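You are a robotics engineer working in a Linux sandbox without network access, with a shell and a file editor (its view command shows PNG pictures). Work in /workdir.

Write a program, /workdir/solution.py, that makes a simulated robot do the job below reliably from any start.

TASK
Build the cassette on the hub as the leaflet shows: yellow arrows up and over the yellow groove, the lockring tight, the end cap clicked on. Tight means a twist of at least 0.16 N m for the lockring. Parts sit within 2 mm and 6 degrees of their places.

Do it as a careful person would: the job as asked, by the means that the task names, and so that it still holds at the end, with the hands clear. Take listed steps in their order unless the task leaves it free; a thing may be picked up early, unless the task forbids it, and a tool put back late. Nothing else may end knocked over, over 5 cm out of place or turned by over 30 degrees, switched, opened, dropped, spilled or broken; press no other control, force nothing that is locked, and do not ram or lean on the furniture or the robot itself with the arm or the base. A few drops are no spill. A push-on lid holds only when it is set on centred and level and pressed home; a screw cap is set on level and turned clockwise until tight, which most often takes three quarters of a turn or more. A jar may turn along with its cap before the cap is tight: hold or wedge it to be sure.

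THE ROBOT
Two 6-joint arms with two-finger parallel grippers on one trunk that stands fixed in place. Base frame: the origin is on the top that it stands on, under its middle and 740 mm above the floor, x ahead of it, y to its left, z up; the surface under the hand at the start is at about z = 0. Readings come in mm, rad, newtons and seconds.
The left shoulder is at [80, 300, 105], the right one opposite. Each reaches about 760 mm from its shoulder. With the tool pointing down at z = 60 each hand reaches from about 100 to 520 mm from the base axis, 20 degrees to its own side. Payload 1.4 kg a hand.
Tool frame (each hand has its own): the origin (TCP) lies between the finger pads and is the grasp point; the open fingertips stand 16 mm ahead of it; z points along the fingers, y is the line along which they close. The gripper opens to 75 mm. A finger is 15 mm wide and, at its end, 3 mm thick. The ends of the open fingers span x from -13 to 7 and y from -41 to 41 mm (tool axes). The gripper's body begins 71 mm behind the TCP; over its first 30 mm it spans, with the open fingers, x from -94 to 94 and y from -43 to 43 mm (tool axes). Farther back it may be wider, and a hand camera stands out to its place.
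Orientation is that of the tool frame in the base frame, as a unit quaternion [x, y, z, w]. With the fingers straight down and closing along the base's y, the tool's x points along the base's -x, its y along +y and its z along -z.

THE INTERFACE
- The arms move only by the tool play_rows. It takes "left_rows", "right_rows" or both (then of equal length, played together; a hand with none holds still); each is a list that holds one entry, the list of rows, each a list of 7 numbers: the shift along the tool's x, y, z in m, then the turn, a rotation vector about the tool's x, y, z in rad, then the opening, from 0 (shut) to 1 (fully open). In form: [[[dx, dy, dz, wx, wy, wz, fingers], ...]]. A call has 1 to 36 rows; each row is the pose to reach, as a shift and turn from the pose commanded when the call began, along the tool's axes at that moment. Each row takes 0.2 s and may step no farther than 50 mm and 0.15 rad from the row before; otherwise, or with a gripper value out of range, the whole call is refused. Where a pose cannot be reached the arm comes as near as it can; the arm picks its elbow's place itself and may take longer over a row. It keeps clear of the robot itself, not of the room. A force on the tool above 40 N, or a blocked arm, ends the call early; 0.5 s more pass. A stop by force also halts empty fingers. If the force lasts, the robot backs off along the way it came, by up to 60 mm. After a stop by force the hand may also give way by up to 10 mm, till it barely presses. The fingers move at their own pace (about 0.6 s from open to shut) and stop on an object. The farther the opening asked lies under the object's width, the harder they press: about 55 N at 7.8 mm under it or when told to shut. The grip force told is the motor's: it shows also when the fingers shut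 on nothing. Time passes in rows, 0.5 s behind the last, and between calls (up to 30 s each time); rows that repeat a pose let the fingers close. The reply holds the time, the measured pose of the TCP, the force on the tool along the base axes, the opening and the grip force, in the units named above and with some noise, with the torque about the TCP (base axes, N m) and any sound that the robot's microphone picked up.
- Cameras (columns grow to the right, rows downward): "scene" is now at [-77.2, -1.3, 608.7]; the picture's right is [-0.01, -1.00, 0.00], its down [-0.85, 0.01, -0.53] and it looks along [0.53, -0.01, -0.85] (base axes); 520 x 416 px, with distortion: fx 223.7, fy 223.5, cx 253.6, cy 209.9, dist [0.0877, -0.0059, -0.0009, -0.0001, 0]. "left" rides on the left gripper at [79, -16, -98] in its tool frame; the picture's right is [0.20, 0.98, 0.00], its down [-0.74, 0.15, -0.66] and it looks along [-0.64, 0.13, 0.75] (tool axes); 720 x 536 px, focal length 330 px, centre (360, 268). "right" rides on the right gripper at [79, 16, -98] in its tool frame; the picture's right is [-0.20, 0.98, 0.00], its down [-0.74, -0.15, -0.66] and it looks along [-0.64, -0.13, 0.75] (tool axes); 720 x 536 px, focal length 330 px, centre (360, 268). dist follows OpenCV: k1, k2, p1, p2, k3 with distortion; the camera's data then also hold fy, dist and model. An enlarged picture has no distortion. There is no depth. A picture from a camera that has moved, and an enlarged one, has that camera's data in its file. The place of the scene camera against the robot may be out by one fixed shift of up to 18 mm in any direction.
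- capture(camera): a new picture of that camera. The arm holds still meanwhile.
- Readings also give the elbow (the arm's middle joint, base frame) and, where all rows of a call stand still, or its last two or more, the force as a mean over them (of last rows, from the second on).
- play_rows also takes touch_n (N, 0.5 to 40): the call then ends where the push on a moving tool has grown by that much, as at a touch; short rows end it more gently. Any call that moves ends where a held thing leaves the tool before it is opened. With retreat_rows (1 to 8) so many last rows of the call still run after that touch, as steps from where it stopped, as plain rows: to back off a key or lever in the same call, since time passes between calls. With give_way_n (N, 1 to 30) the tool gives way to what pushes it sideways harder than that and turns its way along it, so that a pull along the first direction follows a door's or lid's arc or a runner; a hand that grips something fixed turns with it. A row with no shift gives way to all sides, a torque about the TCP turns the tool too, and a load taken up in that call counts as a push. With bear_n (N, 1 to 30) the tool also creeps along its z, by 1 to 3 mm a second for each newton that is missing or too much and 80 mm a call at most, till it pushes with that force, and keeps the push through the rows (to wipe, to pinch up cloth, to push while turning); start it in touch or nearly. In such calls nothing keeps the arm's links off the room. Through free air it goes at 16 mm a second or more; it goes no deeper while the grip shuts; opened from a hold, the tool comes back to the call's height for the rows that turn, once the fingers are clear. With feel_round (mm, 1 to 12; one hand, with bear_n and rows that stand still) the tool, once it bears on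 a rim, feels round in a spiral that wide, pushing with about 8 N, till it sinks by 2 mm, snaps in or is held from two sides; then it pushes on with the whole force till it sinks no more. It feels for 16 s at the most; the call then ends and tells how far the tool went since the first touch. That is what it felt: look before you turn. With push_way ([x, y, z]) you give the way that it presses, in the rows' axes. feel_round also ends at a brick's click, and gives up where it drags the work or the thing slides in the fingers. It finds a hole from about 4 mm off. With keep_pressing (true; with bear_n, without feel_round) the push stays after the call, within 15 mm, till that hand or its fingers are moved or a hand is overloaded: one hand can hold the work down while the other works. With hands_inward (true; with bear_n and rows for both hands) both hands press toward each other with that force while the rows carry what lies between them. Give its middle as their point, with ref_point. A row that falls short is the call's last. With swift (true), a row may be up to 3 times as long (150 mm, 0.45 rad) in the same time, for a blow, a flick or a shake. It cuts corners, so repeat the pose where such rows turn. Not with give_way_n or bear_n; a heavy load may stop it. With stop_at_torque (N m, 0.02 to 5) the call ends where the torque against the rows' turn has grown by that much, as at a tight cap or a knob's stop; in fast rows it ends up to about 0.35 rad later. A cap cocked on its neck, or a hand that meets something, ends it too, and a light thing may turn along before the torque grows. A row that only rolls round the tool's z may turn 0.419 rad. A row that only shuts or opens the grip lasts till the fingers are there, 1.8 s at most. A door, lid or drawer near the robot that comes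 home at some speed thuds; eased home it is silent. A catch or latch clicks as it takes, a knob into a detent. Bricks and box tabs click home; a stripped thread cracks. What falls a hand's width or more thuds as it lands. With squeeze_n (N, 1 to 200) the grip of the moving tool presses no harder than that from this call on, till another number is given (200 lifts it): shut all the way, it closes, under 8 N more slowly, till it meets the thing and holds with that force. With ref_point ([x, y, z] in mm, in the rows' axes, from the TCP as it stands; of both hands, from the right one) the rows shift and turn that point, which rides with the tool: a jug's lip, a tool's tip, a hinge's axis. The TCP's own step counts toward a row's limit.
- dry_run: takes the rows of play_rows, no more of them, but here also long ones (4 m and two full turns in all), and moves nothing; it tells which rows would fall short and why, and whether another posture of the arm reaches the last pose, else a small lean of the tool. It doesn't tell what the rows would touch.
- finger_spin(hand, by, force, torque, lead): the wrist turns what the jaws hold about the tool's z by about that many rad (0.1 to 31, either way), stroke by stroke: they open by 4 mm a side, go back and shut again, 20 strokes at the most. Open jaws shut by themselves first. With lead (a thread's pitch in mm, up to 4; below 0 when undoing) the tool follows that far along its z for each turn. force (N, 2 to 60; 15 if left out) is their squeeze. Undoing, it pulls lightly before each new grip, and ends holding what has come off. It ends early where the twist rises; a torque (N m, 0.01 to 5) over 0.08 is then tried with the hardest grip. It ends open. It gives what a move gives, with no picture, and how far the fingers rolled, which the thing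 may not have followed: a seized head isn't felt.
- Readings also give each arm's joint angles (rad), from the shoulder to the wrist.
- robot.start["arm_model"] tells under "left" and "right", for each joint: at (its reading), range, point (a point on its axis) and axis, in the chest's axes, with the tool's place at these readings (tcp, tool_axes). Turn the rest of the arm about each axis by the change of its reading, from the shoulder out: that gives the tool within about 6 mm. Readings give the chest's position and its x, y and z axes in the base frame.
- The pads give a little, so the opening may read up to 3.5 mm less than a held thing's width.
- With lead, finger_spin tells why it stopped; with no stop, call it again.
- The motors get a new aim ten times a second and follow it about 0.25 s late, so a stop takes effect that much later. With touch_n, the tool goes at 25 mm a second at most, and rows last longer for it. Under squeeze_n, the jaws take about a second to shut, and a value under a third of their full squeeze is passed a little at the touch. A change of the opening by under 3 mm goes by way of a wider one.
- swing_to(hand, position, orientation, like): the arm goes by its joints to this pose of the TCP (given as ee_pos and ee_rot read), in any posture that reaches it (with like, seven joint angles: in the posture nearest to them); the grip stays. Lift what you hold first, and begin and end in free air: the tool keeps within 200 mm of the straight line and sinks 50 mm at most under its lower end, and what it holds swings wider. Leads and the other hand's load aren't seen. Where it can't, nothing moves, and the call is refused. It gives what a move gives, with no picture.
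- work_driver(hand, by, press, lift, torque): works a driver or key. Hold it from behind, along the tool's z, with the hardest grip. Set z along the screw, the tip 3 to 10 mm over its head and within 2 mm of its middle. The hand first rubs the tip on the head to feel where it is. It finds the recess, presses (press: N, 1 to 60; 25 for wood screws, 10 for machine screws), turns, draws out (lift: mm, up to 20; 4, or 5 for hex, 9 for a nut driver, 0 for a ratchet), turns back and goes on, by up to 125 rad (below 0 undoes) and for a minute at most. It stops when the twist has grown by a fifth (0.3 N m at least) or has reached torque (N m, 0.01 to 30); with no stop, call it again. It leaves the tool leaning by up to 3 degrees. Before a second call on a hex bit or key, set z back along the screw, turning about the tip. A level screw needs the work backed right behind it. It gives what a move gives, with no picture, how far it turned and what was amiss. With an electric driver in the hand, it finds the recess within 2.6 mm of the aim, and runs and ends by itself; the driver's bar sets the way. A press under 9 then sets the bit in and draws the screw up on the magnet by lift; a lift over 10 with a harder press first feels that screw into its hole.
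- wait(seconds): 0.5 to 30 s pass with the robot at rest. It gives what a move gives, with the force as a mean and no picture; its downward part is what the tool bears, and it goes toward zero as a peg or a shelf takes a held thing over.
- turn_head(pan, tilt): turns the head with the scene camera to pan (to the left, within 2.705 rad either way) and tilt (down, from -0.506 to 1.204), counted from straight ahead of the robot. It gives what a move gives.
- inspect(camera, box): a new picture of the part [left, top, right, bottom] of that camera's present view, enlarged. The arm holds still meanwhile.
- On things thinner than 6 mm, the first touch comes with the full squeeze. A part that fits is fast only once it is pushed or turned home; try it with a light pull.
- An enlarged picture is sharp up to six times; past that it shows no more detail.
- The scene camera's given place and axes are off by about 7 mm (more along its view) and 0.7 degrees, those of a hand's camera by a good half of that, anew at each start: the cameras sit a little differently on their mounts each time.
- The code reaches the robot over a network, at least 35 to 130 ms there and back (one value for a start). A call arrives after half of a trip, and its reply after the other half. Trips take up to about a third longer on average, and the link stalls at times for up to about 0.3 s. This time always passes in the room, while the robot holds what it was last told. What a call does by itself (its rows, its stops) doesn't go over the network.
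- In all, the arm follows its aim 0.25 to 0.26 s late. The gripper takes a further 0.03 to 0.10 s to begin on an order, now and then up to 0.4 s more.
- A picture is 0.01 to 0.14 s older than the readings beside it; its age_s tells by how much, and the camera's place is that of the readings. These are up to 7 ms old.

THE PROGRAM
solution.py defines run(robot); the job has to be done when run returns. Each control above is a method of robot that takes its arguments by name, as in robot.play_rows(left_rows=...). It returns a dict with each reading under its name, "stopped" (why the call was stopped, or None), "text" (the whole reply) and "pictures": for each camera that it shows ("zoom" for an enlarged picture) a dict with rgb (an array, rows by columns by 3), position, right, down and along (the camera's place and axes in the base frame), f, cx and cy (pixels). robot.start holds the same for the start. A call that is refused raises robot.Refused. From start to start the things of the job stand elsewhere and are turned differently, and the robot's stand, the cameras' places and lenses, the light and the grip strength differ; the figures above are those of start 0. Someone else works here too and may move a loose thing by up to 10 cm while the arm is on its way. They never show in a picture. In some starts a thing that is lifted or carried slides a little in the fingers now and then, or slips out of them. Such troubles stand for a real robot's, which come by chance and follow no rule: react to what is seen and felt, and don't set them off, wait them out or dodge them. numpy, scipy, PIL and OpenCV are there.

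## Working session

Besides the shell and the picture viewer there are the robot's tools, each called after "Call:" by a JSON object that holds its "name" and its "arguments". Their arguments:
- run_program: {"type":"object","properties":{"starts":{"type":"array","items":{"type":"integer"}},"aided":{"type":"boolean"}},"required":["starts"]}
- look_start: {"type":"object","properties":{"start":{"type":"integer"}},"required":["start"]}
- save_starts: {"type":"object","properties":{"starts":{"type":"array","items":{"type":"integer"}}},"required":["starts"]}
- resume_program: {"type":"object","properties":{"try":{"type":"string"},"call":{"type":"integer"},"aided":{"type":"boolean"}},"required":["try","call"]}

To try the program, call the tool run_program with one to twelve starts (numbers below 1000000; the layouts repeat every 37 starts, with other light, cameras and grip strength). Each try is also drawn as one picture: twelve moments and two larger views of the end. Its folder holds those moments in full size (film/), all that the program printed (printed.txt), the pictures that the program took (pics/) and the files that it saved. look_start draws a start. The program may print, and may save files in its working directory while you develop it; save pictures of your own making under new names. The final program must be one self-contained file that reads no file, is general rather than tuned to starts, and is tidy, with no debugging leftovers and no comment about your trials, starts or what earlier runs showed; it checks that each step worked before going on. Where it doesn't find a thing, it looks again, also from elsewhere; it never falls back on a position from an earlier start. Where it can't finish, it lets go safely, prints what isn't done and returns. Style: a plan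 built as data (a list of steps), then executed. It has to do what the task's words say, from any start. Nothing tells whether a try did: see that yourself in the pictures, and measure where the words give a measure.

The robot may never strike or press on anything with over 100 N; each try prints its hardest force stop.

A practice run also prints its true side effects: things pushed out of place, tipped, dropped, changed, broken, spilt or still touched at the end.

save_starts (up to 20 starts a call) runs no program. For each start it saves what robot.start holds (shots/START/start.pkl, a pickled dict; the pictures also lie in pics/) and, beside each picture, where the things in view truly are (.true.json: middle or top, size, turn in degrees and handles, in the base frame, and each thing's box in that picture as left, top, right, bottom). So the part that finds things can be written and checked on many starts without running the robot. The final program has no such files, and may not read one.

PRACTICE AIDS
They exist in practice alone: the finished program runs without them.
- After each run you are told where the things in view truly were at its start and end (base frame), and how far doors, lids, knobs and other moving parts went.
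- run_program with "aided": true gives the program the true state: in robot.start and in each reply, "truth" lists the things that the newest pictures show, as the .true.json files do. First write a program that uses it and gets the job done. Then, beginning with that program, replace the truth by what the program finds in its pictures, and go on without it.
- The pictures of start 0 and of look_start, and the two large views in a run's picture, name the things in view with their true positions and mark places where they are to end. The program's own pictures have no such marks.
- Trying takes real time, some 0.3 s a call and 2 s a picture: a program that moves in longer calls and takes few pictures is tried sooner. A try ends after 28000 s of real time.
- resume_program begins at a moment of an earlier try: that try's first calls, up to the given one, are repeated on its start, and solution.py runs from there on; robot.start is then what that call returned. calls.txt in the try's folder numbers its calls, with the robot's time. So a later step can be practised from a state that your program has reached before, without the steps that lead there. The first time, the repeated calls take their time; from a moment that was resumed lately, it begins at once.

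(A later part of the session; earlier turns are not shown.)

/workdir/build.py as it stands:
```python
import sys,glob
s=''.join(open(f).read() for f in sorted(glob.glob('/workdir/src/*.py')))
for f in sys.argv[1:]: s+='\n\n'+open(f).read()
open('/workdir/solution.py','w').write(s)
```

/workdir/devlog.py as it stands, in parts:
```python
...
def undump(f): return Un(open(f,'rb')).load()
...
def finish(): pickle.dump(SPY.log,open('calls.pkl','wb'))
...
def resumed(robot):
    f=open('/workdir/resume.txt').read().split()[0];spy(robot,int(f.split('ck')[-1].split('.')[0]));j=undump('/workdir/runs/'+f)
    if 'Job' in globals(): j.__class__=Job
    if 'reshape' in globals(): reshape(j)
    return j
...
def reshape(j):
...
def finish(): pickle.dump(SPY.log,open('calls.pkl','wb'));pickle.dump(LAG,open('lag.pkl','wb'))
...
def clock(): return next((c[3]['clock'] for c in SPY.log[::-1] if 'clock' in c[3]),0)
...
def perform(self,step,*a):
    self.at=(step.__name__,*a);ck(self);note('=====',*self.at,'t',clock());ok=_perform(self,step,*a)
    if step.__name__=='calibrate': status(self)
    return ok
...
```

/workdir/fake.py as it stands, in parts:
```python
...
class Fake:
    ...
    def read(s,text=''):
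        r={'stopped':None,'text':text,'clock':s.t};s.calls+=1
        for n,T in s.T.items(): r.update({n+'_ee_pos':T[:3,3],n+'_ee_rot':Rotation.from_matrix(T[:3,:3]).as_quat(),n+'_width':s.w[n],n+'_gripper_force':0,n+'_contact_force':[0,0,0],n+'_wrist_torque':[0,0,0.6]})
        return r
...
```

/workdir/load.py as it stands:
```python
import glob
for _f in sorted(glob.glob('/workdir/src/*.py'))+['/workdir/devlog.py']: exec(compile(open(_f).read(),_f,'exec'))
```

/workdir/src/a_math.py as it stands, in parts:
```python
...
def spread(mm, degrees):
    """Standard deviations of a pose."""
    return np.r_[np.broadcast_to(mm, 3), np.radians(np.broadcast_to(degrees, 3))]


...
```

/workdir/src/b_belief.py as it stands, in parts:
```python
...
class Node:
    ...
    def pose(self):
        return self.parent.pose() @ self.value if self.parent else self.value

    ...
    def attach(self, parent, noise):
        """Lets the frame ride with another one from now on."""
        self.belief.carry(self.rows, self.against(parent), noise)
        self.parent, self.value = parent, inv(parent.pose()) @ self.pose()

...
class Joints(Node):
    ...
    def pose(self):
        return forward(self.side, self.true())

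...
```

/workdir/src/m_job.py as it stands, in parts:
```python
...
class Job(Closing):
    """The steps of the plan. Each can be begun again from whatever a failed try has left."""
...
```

```bash
cd /workdir; cat > x10.py <<'EOF'
def run(robot):
    j=resumed(robot);t=time.time()
    for p in j.parts.values():
        if p.parent in [a.tool for a in j.arms]: p.attach(j.table,spread(0,0));p.lost=True
    try:
        for k in ('s2','19','s3','12','s4','21'):
            ok=j.perform(Job.mount,k);print(k,ok,clock())
    finally: finish();print('real',round(time.time()-t),'clock',clock())
EOF
echo 025_start1/ck300.pkl > resume.txt; python build.py devlog.py x10.py; python - <<'EOF'
exec(open('/workdir/load.py').read())
j=undump('/workdir/runs/025_start1/ck300.pkl');j.__class__=Job;reshape(j)
for k,p in j.parts.items(): print(k,p.lost,p.unread,getattr(p.parent,'name',type(p.parent)),p.pose()[:3,3] if p.parent else None)
print(hasattr(j,'watchers'))
EOF
tail -3 runs/025_start1/calls.txt; sed -n 60,271p src/d_vision.py
```

```text
25 False False freehub [352.68 -28.34 106.89]
23 True False <class '__main__.Joints'> [ 258.82 -437.03  269.1 ]
21 True False <class '__main__.Joints'> [258.47 437.73 268.07]
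19 True False <class '__main__.Joints'> [258.61 437.83 268.62]
17 False False rack [336.09 244.94  46.11]
15 True False rack [281.93 129.14  42.35]
14 True False <class '__main__.Joints'> [ 240.31 -423.53  283.59]
13 False False tray [ 261.28 -139.38   25.47]
12 True False <class '__main__.Joints'> [ 241.79 -424.53  282.92]
11 True False <class '__main__.Joints'> [ 240.43 -423.6   281.11]
s1 True False <class '__main__.Joints'> [ 241.01 -424.01  285.55]
s2 True False <class '__main__.Joints'> [ 240.46 -423.63  285.01]
s3 True False <class '__main__.Joints'> [ 240.03 -423.34  284.71]
s4 True False <class '__main__.Joints'> [ 240.71 -423.8   285.15]
s5 True False <class '__main__.Joints'> [ 240.71 -423.81  284.95]
s6 False False tray [ 263.06 -349.24   25.29]
s7 False False tray [ 407.05 -348.1    24.78]
lockring False False <class '__main__.Node'> [ 466.67 -315.58    9.04]
end cap False False <class '__main__.Node'> [ 276.72 -421.01    1.06]
True
298 514.6 s play_rows
299 518.2 s play_rows
300 518.3 s inspect
        """Image places of points that are given in the camera's frame."""
        return points[..., :2] / np.maximum(points[..., 2:], 1) * self.focal + self.centre

    def project(self, points):
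        return self.pixels(apply(inv(self.camera.pose()), points))

    def ground(self, pixels, z):
        """Where the lines of sight through pixels meet a level."""
        eye = self.camera.pose()
        ways = np.insert((pixels - self.centre) / self.focal, 2, 1, axis=-1) @ eye[:3, :3].T
        return eye[:3, 3] + ways * (z - eye[2, 3]) / np.minimum(ways[..., 2:], -1e-3)

    def way(self, normals):
        """Which of the edge maps holds edges with these normals."""
        return np.round(np.arctan2(normals[..., 1], normals[..., 0]) / np.pi * self.WAYS).astype(int) % self.WAYS

    def inside(self, pixels, border=4):
        return ((pixels > border) & (pixels < self.size - border)).all(-1)

    def sample(self, image, pixels):
        at = np.clip(pixels, 0, self.size - 1).astype(int)
        return image[at[..., 1], at[..., 0]]

    def flow(self, view, points):
        """How the pixels of a thing's points move with a small motion of the thing."""
        seen = apply(view, points)
        depth = np.maximum(seen[:, 2], 1)[:, None, None]
        lens = np.concatenate([np.tile(np.eye(2), (len(seen), 1, 1)), -seen[:, :2, None] / depth], 2)
        shifts = self.focal / depth * lens @ view[:3, :3]
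        return np.concatenate([shifts, np.cross(points[:, None], shifts)], 2)

    def match(self, pixels, normals, scale):
        """How far along its normal the likeliest edge lies from each pixel, and its weight."""
        steps = np.arange(-2.5 * scale - 2, 2.5 * scale + 2.01, 0.5)
        line = pixels[:, None] + steps[:, None] * normals[:, None] - 0.5
        tone = sum(cv2.remap(self.tone, (line + k * (normals[:, ::-1] * [-1, 1])[:, None]).astype(np.float32),
                             None, cv2.INTER_LINEAR, borderMode=cv2.BORDER_REPLICATE) for k in (-1.5, 0, 1.5)) / 3
        slope = norm(tone[:, 2:] - tone[:, :-2])
        before, here, after = slope[:, :-2], slope[:, 1:-1], slope[:, 2:]
        places = steps[2:-2] + 0.25 * np.clip((before - after) / np.minimum(before - 2 * here + after, -1e-6), -2, 2)
        strength = np.where((here > before) & (here >= after), np.maximum(here - 2 * self.grain, 0), 0)
        best = np.arange(len(pixels)), (strength * np.exp(-0.5 * (places / scale) ** 2)).argmax(1)
        miss, strength = places[best], strength[best]
        return miss, strength / (strength + 0.15) / (1 + (miss / scale) ** 2) ** 2


class Thing(Node):
    """Something with a shape. A sprocket is unread until its arrow has been seen."""

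    def __init__(self, belief, name, shape, parent, value, sigma):
        super().__init__(belief, parent, value, sigma)
        self.name, self.shape, self.lost, self.unread = name, shape, False, bool(shape.teeth)

    def turn_over(self, sigma):
        """Supposes that a sprocket lies the other way up."""
        self.put(self.parent, self.value @ shift(0, 0, 2 * self.shape.height - SHEET) @ rx(180), sigma)


class Sight:
    """The visible edges of one thing in one picture."""

    def __init__(self, picture, thing, hidden):
        self.picture, self.thing = picture, thing
        self.slip = np.zeros(6)
        view, pose = self.view(), thing.pose()
        eye = picture.camera.pose()[:3, 3]
        edge_on = bool(thing.shape.teeth) * ramp(abs(unit(inv(view)[:3, 3])[2]), 0.28, 0.14)
        self.slack = thing.shape.slack + edge_on * spread((3, 3, 0), (0, 0, 6))

        def visible(points):
            seen = apply(view, points)
            return picture.inside(picture.pixels(seen)) & (seen[:, 2] > 20) & ~hidden(apply(pose, points), eye, thing)

        points, tangents, outward = thing.shape.outline(inv(view)[:3, 3])
        keep = visible(points)
        self.points = points[keep]
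        shifts = picture.flow(view, self.points)[..., :3]
        normals = unit(np.einsum("nij,nj->ni", shifts, tangents[keep]))[:, ::-1] * [1, -1]
        self.normals = normals * np.sign(np.einsum("ni,nij,nj->n", normals, shifts, outward[keep]) + 1e-9)[:, None]
        self.spots = [(colour, spots[visible(spots)], wanted) for colour, spots, wanted in thing.shape.spots]

    def view(self):
        return inv(self.picture.camera.pose()) @ self.thing.pose() @ frame(self.slip[:3], self.slip[3:])

    def evidence(self, scale):
        """Normal equations for the thing's pose against the camera. Edges may all look a little
        too wide, and each picture may be off as a whole by its slack, most of all from a sprocket's edge."""
        view = self.view()
        miss, weight = self.picture.match(self.picture.pixels(apply(view, self.points)), self.normals, scale)
        self.quality = float(weight.mean())
        law = np.c_[np.einsum("ni,nij->nj", self.normals, self.picture.flow(view, self.points)), np.ones(len(miss))]
        weight = weight / scale ** 2
        H, b = law.T @ (law * weight[:, None]), law.T @ (weight * miss)
        share = H[:6, 6] / (H[6, 6] + 1 / 0.4 ** 2)
        H, b = H[:6, :6] - np.outer(share, H[6, :6]), b[:6] - share * b[6]
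        damp = np.linalg.inv(np.eye(6) + H * self.slack ** 2)
        return damp @ H, damp @ (b + H @ self.slip)


def search(belief, sights, random):
    """Looks for the best match of edges and colours among all likely errors, coarse to fine."""
    laws = np.vstack([sight.thing.against(sight.picture.camera) for sight in sights])
    values, vectors = np.linalg.eigh(laws @ belief.cover @ laws.T)
    kept = values > 1e-12
    root, lift = vectors[:, kept] * np.sqrt(values[kept]), belief.cover @ laws.T @ (vectors[:, kept] / np.sqrt(values[kept]))
    groups, across = [], []
    for k, sight in enumerate(sights):
        picture, view = sight.picture, sight.view()
        some = random.permutation(len(sight.points))[:150]
        normals = sight.normals[some]
        ways = picture.way(normals)
        sets = [(way, sight.points[some][ways == way], 1.0) for way in range(picture.WAYS)]
        for key, points, sign in sets + [(colour, spots, 1.0 if wanted else -1.0) for colour, spots, wanted in sight.spots]:
            if len(points):
                flow = picture.flow(view, points) @ root[6 * k:6 * k + 6]
                groups.append((picture, key, picture.pixels(apply(view, points)), flow, sign))
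        across.append(np.einsum("ni,nij->nj", normals, picture.flow(view, sight.points[some]) @ root[6 * k:6 * k + 6]))
    across = np.vstack(across)
    _, reach, axes = np.linalg.svd(across / np.sqrt(len(across)), full_matrices=False)
    if reach[0] < 1.5:
        return np.zeros(len(lift))
    axes, reach = axes[reach > 0.4], reach[reach > 0.4]
    groups = [(*group[:3], (group[3] @ axes.T).astype(np.float32), group[4]) for group in groups]
    tries = random.normal(size=(3000, len(reach))) * random.uniform(0.5, 1.6, (3000, 1))
    for scale in np.geomspace(max(reach[0] / 2.5, 2), 1.5, max(2, round(np.log2(reach[0])))):
        maps, width = {}, (2 * round(scale / 2) + 1,) * 2
        for picture, key, *_ in groups:
            if (picture, key) not in maps:
                image = picture.colour(key) if isinstance(key, str) else cv2.dilate(picture.edges[key], np.ones(width))
                maps[picture, key] = cv2.blur(cv2.blur(image, width), width)
        for _ in range(3):
            score = -0.5 * norm(tries) ** 2
            for picture, key, pixels, flow, sign in groups:
                moved = pixels + (tries.astype(np.float32) @ flow.reshape(-1, len(reach)).T).reshape(len(tries), -1, 2)
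                score += 0.7 * sign * picture.sample(maps[picture, key], moved).sum(1)
            best = tries[np.argsort(-score)[:40]]
            jitter = random.normal(size=(760, len(reach))) * np.minimum(0.6, scale / reach) * random.uniform(0.2, 1, (760, 1))
            tries = np.vstack([best, np.tile(best, (19, 1)) + jitter])
    return lift @ axes.T @ best[0]


def refine(belief, pictures, things, hidden, random):
    """Corrects the belief with what the pictures show of the things. Returns for each thing the
    share of its edges that were found."""
    def sights():
        found = [Sight(picture, thing, hidden) for picture in pictures for thing in things]
        return [sight for sight in found if len(sight.points) >= 12]

    seen = sights()
    if not seen:
        return {thing: 0.0 for thing in things}
    total = search(belief, seen, random)
    belief.nudge(total)
    seen, same = sights() or seen, np.eye(len(total))
    laws = [sight.thing.against(sight.picture.camera) for sight in seen]
    for scale in (3.0, 3.0, 2.2, 2.2, 1.6, 1.3, 1.3, 1.3):
        equations = [sight.evidence(scale) for sight in seen]
        H = sum(law.T @ part @ law for law, (part, _) in zip(laws, equations))
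        b = sum(law.T @ part for law, (_, part) in zip(laws, equations))
        cover = np.linalg.solve(same + belief.cover @ H, belief.cover)
        step = cover @ (b + H @ total) - total
        for sight, law, (H, b) in zip(seen, laws, equations):
            sight.slip = sight.slack ** 2 * (b - H @ law @ step)
        belief.nudge(step)
        total = total + step
    belief.cover = (cover + cover.T) / 2
    return {thing: max([sight.quality for sight in seen if sight.thing is thing], default=0.0) for thing in things}


class Tracing:
    """The edges in a picture that no known thing accounts for, near a point. Sprockets and spacers
    that lie anyhow are matched against them."""

    def __init__(self, picture, point, covered, sights):
        self.picture, self.maps = picture, {}
        self.zoom = picture.focal / norm(point - picture.camera.pose()[:3, 3])
        self.edges = [edges * ~covered for edges in picture.edges]
        for sight in sights:
            for pixel, normal in zip(picture.pixels(apply(sight.view(), sight.points)), sight.normals):
                ends = [tuple(map(int, pixel + k * self.zoom * normal[::-1] * [-1, 1])) for k in (-2, 2)]
                for way in picture.way(normal) + np.arange(-1, 2):
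                    cv2.line(self.edges[way % picture.WAYS], *ends, 0, round(2 + self.zoom))

    def rate(self, line, poses, mm):
        """How well a line in the plane of each pose lies on edges, give or take some mm."""
        picture, (points, normals) = self.picture, line
        if mm not in self.maps:
            near, wide = ((2 * round(width / 2) + 1,) * 2 for width in (max(mm * self.zoom, 2), (3 * mm + 6) * self.zoom))
            maps = [cv2.blur(cv2.dilate(edges, np.ones(near)), near) for edges in self.edges]
            self.maps[mm] = np.array([image - 0.6 * cv2.blur(image, wide) for image in maps])
        pixels = picture.project(apply(poses, level(points, 0)))
        along = picture.project(apply(poses, level(points + normals[:, ::-1] * [-1, 1], 0))) - pixels
        at = np.clip(pixels, 0, picture.size - 1).astype(int)
        return (self.maps[mm][picture.way(along[..., ::-1] * [1, -1]), at[..., 1], at[..., 0]] * picture.inside(pixels)).mean(-1)


def trace(tracings, shape, seed, random):
    """The score and the pose of the best match of a sprocket or a spacer near a seed pose."""
    rim = shape.walls[0][:2] if shape.teeth else circle(shape.radius, 40)
    some = random.permutation(len(rim[0]))[:70]
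    line = [np.vstack([outer[some], inner]) for outer, inner in zip(rim, circle(BORE, 30))]
    best = np.array([seed @ shift(0, 0, shape.height), shift(*seed[:3, 3])] * 15)
    sight = unit(tracings[0].picture.camera.pose()[:3, 3] - seed[:3, 3])
    for mm, amount in ((4, 1), (4, 0.7), (2.5, 0.5), (2.5, 0.35), (1.2, 0.2), (1.2, 0.12), (1.2, 0.07)):
        tries = np.tile(best, (20, 1, 1))
        noise = amount * random.uniform(0.2, 1, (len(tries), 1)) * random.normal(size=(len(tries), 7))
        tries[:, :3, 3] += 3 * noise[:, :3] + 25 * noise[:, 6:] * sight
        tries[:, :3, :3] = tries[:, :3, :3] @ Rotation.from_rotvec(0.35 * noise[:, 3:6]).as_matrix()
        tries = np.vstack([best, tries])
        scores = sum(tracing.rate(line, tries, mm) for tracing in tracings) - 0.03 * norm(tries[:, 2, :2])
        best = tries[np.argsort(-scores)[:30]]
    return scores.max(), best[0] @ shift(0, 0, -shape.height)
```

View /tmp/m1.png

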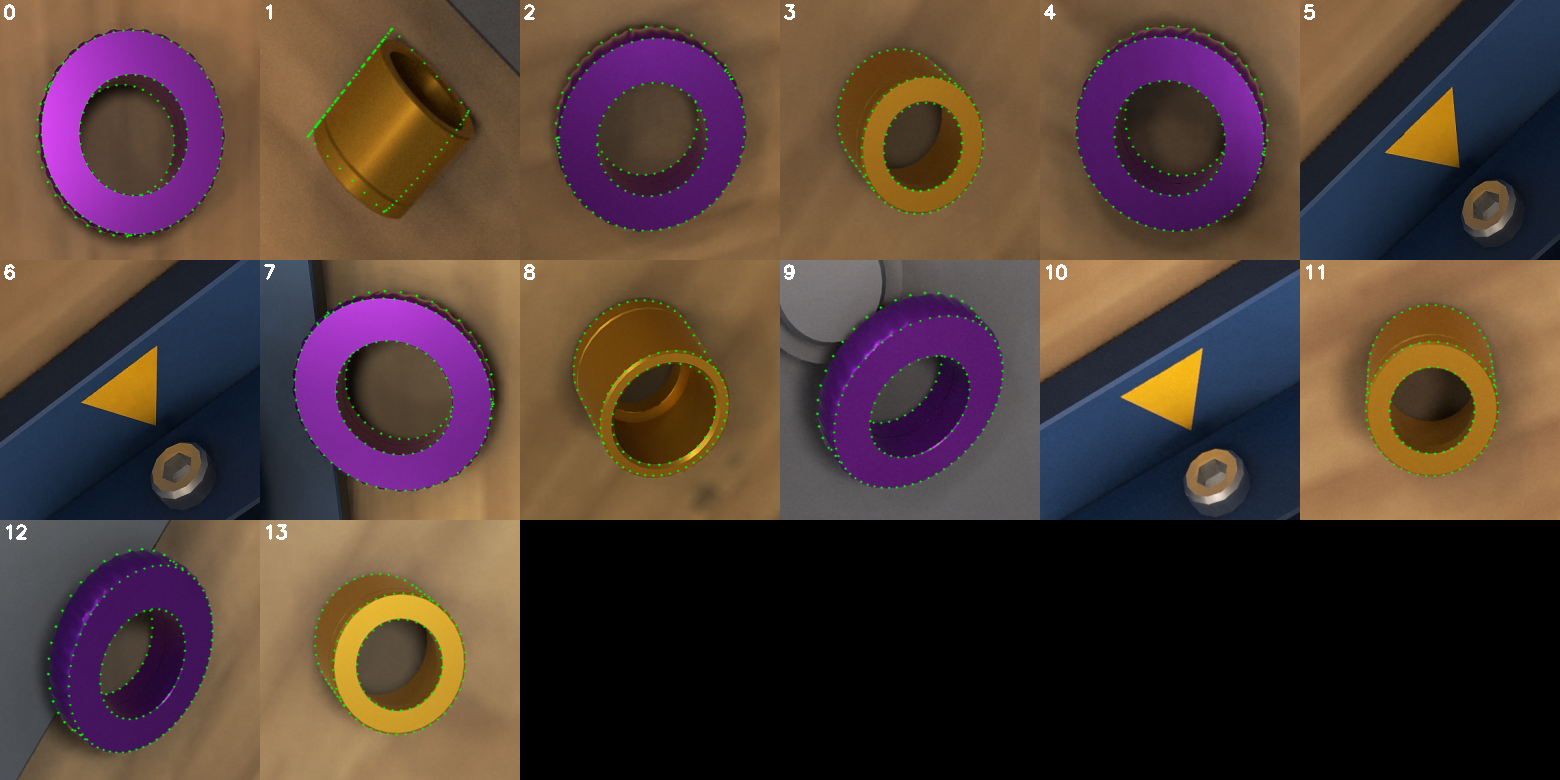

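View /tmp/m2.png

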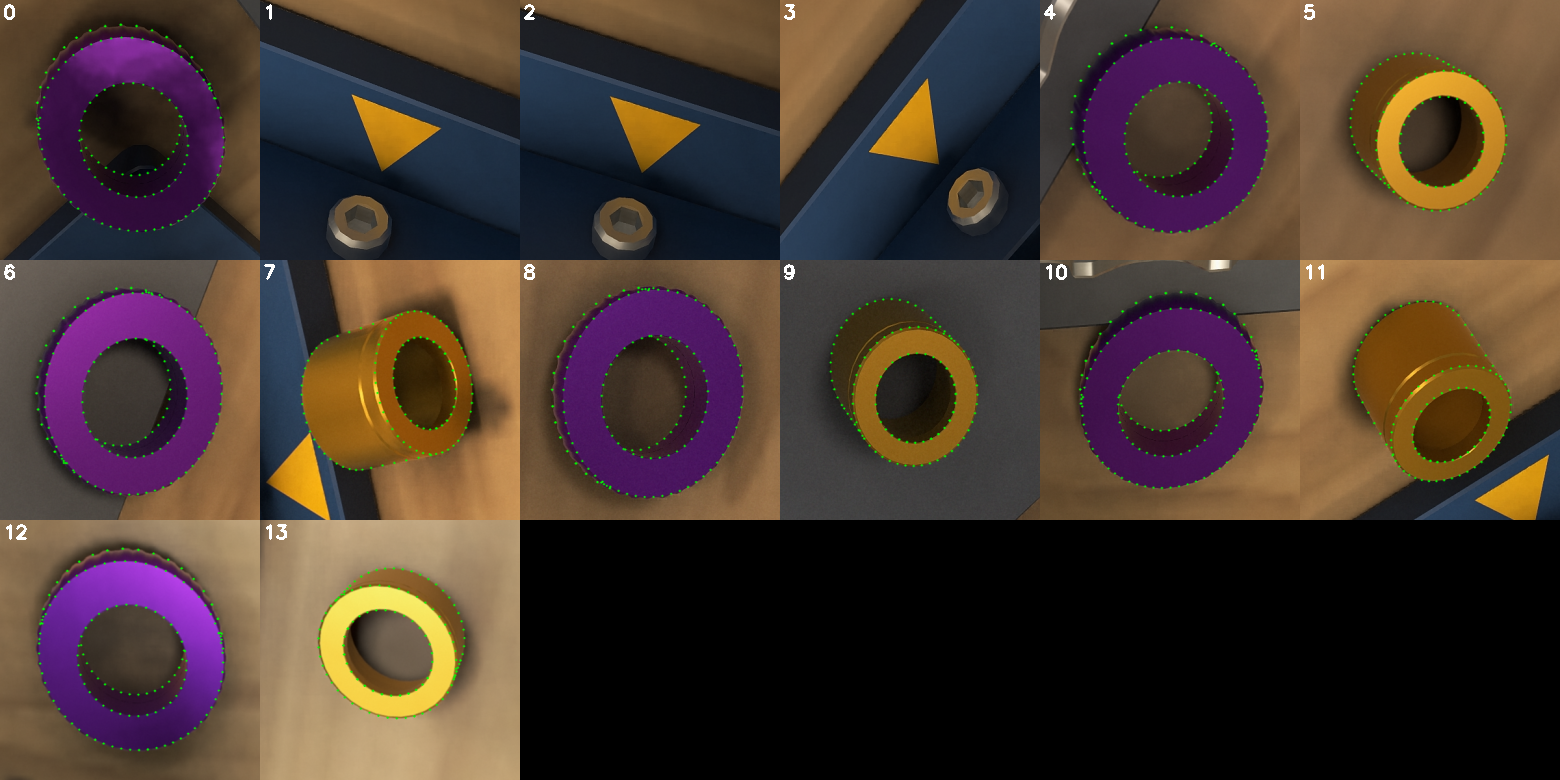

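```bash
cd /workdir; sed -n 1,200p src/c_shapes.py; cat t6.py
```

```text
# -------------------------------------------------------------------------------------- shapes

def circle(radius, count, centre=(0, 0)):
    """Points and outward normals of a circle; a negative radius makes a bore."""
    angles = (np.arange(count) + 0.5) * 2 * np.pi / count
    normals = np.c_[np.cos(angles), np.sin(angles)]
    return centre + abs(radius) * normals, np.sign(radius) * normals


def polyline(corners, step):
    """Points and normals along a line that has the material on its left."""
    corners = np.asarray(corners, float)
    points, normals = [], []
    for a, b in zip(corners, corners[1:]):
        count = max(1, round(norm(b - a) / step))
        points += [a + (b - a) * (k + 0.5) / count for k in range(count)]
        normals += [unit(b - a)[::-1] * [1, -1]] * count
    return np.array(points), np.array(normals)


def rectangle(x, y, step, corner=8.0):
    points, normals = polyline([(-x, -y), (x, -y), (x, y), (-x, y), (-x, -y)], step)
    straight = (np.abs(points) < [x - corner, y - corner]).any(1)
    return points[straight], normals[straight]


def around(line, angles):
    """Copies of a line, turned about the origin."""
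    turns = rz(np.asarray(angles))[:, :2, :2]
    return tuple(np.concatenate(part @ np.swapaxes(turns, 1, 2)) for part in line)


def level(points, z):
    return np.c_[points, np.full(len(points), float(z))]


def box(low, high):
    """A box as a list of planes (outward normal, distance)."""
    return np.c_[np.vstack([np.eye(3), -np.eye(3)]), np.r_[high, -np.asarray(low, float)]]


def behind_rings(points, eye, rings):
    """Which points are hidden by upright hollow cylinders (x, y, inner, outer, bottom, top)."""
    x, y, inner, outer, bottom, top = np.asarray(rings, float).T[..., None]
    way = eye - points
    climb = np.where(np.abs(way[:, 2]) < 1e-6, 1e-6, way[:, 2])
    a, b = (bottom + 0.2 - points[:, 2]) / climb, (top - 0.2 - points[:, 2]) / climb
    first, last = np.maximum(np.minimum(a, b), 0.5 / norm(way)), np.minimum(np.maximum(a, b), 1)
    dx, dy = points[:, 0] - x, points[:, 1] - y
    nearest = np.clip(-(dx * way[:, 0] + dy * way[:, 1]) / (norm(way[:, :2]) ** 2 + 1e-9), first, last)
    radii = [np.hypot(dx + t * way[:, 0], dy + t * way[:, 1]) for t in (nearest, first, last)]
    return ((first < last) & (radii[0] < outer - 0.2) & (np.maximum(*radii[1:]) > inner + 0.2)).any(0)


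def behind_planes(points, eye, planes):
    """Which points are hidden by a convex body."""
    outside = points @ planes[:, :3].T - planes[:, 3]
    rate = (eye - points) @ planes[:, :3].T
    cut = -outside / np.where(np.abs(rate) < 1e-9, 1e-9, rate)
    return np.where(rate < 0, cut, 0).max(1).clip(0) < np.where(rate >= 0, cut, 1).min(1).clip(None, 1)


def behind_balls(points, eye, centres, radii):
    way = eye - points
    part = np.clip(((centres[:, None] - points) * way).sum(-1) / norm(way) ** 2, 0, 1)
    return (norm(points + part[..., None] * way - centres[:, None]) < radii[:, None]).any(0)


class Shape:
    """A thing's upright walls, the rings that it fills and its coloured spots. Its bulk, which the
    arms keep clear of, is a list of blocks: (middle, half size, radius added in x and y)."""

    teeth, threaded = 0, False

    def __init__(self, slack=(0.06, 0.1)):
        self.walls, self.rings, self.spots, self.bulk, self.screen = [], [], [], [], None
        self.slack = spread(*slack)

    def wall(self, line, bottom, top, foot=True):
        self.walls.append((*line, bottom, top, foot))
        return self

    def tube(self, outer, bottom, top, inner=0.0, centre=(0, 0), foot=True, step=2.5):
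        self.rings.append((*centre, inner or -1, outer, bottom, top))
        if inner:
            self.wall(circle(-inner, round(6.3 * inner / step), centre), bottom, top, foot)
        return self.wall(circle(outer, max(10, round(6.3 * outer / step)), centre), bottom, top, foot)

    def block(self, bottom, top, radius=0.0, centre=(0, 0), half=(0, 0)):
        self.bulk.append((*centre, (bottom + top) / 2, *half, (top - bottom) / 2, radius))
        return self

    def spot(self, colour, points, z, wanted=True):
        self.spots.append((colour, level(points, z), wanted))
        return self

    def outline(self, eye):
        """Points on the edges that face the eye, with their tangents and outward normals."""
        found = []
        for points, normals, bottom, top, foot in self.walls:
            facing = ((eye[:2] - points) * normals).sum(1)
            along = level(normals[:, ::-1] * [-1, 1], 0)
            for z, open_to_eye, wanted in ((top, eye[2] > top, True), (bottom, eye[2] < bottom, foot)):
                seen = wanted & (open_to_eye | (facing > 0))
                found.append(np.hstack([level(points, z), along, level(normals, 0)])[seen])
        for x, y, _, radius, bottom, top in self.rings:
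            away = eye[:2] - (x, y)
            if top - bottom > 4.5 and norm(away) > 1.5 * radius:
                half = np.degrees(np.arccos(radius / norm(away)))
                for out in around([unit(away)[None]], [-half, half])[0]:
                    found.append([[*((x, y) + radius * out), z, 0, 0, 1, *out, 0]
                                  for z in np.linspace(bottom + 1.5, top - 1.5, min(6, round((top - bottom) / 2.5)))])
        found = np.vstack(found)
        tall = [ring for ring in self.rings if ring[5] - ring[4] > 4.5]
        if tall:
            found = found[~behind_rings(found[:, :3], eye, tall)]
        return found[:, :3], found[:, 3:6], found[:, 6:]


class FingerShape(Shape):
    """The edges of the open fingers as the hand's own camera sees them."""

    INNER = [(-8.7, 38.25, 13.6), (-14.3, 37.65, 5.0), (-19.3, 37.85, -0.3), (-27.2, 38.3, -9.4)]
    OUTER = [(5.1, 42.5, 3.0), (5.25, 44.85, -10.8), (5.3, 46.9, -16.9), (5.3, 54.5, -34.6)]

    def __init__(self):
        super().__init__((0.1, 0.05))
        edges = []
        for corners, out in ((np.array(self.INNER), -1), (np.array(self.OUTER), 1)):
            edges += [[*(a + (b - a) * t), *unit(b - a), 0, out, 0]
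                      for a, b in zip(corners, corners[1:]) for t in np.linspace(0.1, 0.9, 6)]
        self.edges = np.vstack([edges, np.array(edges) * np.tile([1, -1, 1], 3)])
        self.spots = [("black", self.edges[::2, :3] + k * self.edges[::2, 6:], k < 0) for k in (-1.2, 1.5)]

    def outline(self, eye):
        return self.edges[:, :3], self.edges[:, 3:6], self.edges[:, 6:]


def plate_shape(x, y, colour, slack):
    """A base plate with a screw in each corner."""
    shape = Shape(slack).wall(rectangle(x, y, (x + y) / 20), 0, PLATE, foot=False).block(0, PLATE, half=(x, y))
    for centre in grid([7.7 - x, x - 7.7], [7.7 - y, y - 7.7]):
        shape.wall(circle(3.25, 10, centre), PLATE, PLATE + 0.3, foot=False)
    shape.spot(colour, rectangle(x - 7, y - 7, (x + y) / 10)[0], PLATE)
    return shape.spot(colour, rectangle(x + 9, y + 9, (x + y) / 10)[0], PLATE, False)


def stand_shape():
    shape = plate_shape(42, 60, "blue", (0.25, 0.15))
    shape.tube(28.6, 91.6, 94.6, foot=False, step=5)
    shape.spot("red", circle(13, 10)[0], 125)
    shape.rings += [(0, 0, -1, 29, 8, 45), (0, 0, -1, 19, 45, 102)]
    return shape.block(0, 30, half=(23, 30)).block(36, 46, 29).block(30, 102, 22).block(88, 96, 29)


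def freehub_shape():
    """The splined body and the axle's end; the origin is the middle of the body's top."""
    shape = Shape().tube(9.45, -5, 3.0, foot=False, step=1.5).tube(7.4, 3.0, 11.05, foot=False, step=1.5)
    shape.wall(circle(6.4, 30), 11.05, 12.05, foot=False).wall(circle(-15.0, 54), -5, 0, foot=False)
    ribs = np.array([(14.3, 30.7)] + [(angle - 10.7, angle + 10.7) for angle in range(60, 320, 40)] + [(329.3, 345.7)]) + 180
    shape.wall(arcs(17.1, ribs), -36.2, -0.6, foot=False).tube(20.1, -39.2, -36.2, foot=False, step=3)
    shape.rings.append((0, 0, 15.0, 17.2, -36.2, -0.5))
    shape.block(-39, 0, 17.2).block(0, 12, 7.4)
    return shape.spot("red", circle(15.5, 24)[0], 0).spot("red", circle(5, 8)[0], 12, False)


def tray_shape():
    shape = plate_shape(131, 135, "grey", (0.25, 0.1))
    for centre in POSTS:
        shape.tube(14.45, 24, 27.7, centre=centre, foot=False, step=4)
        shape.block(0, 24, 19.8, centre).block(24, 27.7, 14.5, centre)
    return shape.block(0, 18, 14, (48, 35)).block(18, 23, 11, (48, 35)).block(0, 21, 8, (106, 105))


def post_feet_shape():
    shape = Shape()
    for centre in POSTS:
        shape.tube(19.8, PLATE, 24, centre=centre)
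    return shape.tube(14, PLATE, 17, centre=(48, 35))


def rack_shape():
    shape = plate_shape(85, 117.6, "grey", (0.25, 0.1))
    for centre in SLOTS.values():
        shape.block(0, 21, centre=centre, half=(7, 35))
    return shape


def leaflet_shape():
    """The origin is the middle of the lower edge; x runs up the sheet."""
    width, height = LEAFLET
    shape = Shape((1, 0.3)).block(-12, 0, centre=(height / 2, 0), half=(height / 2, width / 2))
    shape.screen = box((0, -width / 2, -4), (height, width / 2, -1))
    points, normals = rectangle(height / 2, width / 2, 15)
    shape.wall((points + (height / 2, 0), normals), -1, 0, foot=False)
    for margin in (-7, 12):
        shape.spot("white", rectangle(height / 2 + margin, width / 2 + margin, 25)[0] + (height / 2, 0), 0, margin < 0)
    return shape
exec(open('load.py').read())
import re
LOGF=open('/tmp/t6.txt','w');Cell.fit=_fit
def cases(runs):
  for run in runs:
    L=open(f'runs/{run}/dev.txt').read().split('\n')
    for i,l in enumerate(L):
        if '>> identify' in l:
            m=next((x for x in L[i+1:i+4] if ' fit ' in x),None)
            if m: yield run,'%04d'%int(m.split()[0])
if __name__=='__main__':
  ims=[]
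  for run,tag in cases(sys.argv[2:]):
    j,pics,th,least=loadfit(run,tag);j.__class__=Job;part=th[0];p=pics[0]
    for t in j.things: t.lost=getattr(t,'lost',False)
    reshape(j)
    seed=shift(*part.pose()[:3,3]);kept=j.belief.keep();qs=[]
    for pose,sigma,b in j.guesses(p,part,seed):
        part.put(j.table,inv(j.table.pose())@pose,sigma);ok=j.recognise(p,part);qs.append((j.quality[part]+b if ok else 0,part.pose(),overlay(p,[part],j.hidden) if ok else p.rgb));j.belief.restore(kept)
    o=np.argsort([-q[0] for q in qs]);best=qs[o[0]]
    other=next((qs[k] for k in o if qs[k][1][:3,2]@best[1][:3,2]<0.7),None)
    s='%s %s %s up%.2f dn%.2f best%.2f'%(run[9:],tag,part.name[:4],qs[0][0],qs[1][0],best[0]);print(len(ims),s,best[1][:3,3].round(),best[1][:3,2],'next %.2f'%other[0],other[1][:3,2],flush=True)
    im=cv2.resize(np.ascontiguousarray(best[2][68:468,160:560]),(260,260),interpolation=cv2.INTER_AREA);cv2.putText(im,str(len(ims)),(3,18),0,.6,(255,255,255),2);ims.append(im)
  ims+=[ims[0]*0]*(-len(ims)%6);Image.fromarray(np.vstack([np.hstack(ims[k:k+6]) for k in range(0,len(ims),6)])).save(sys.argv[1])
```

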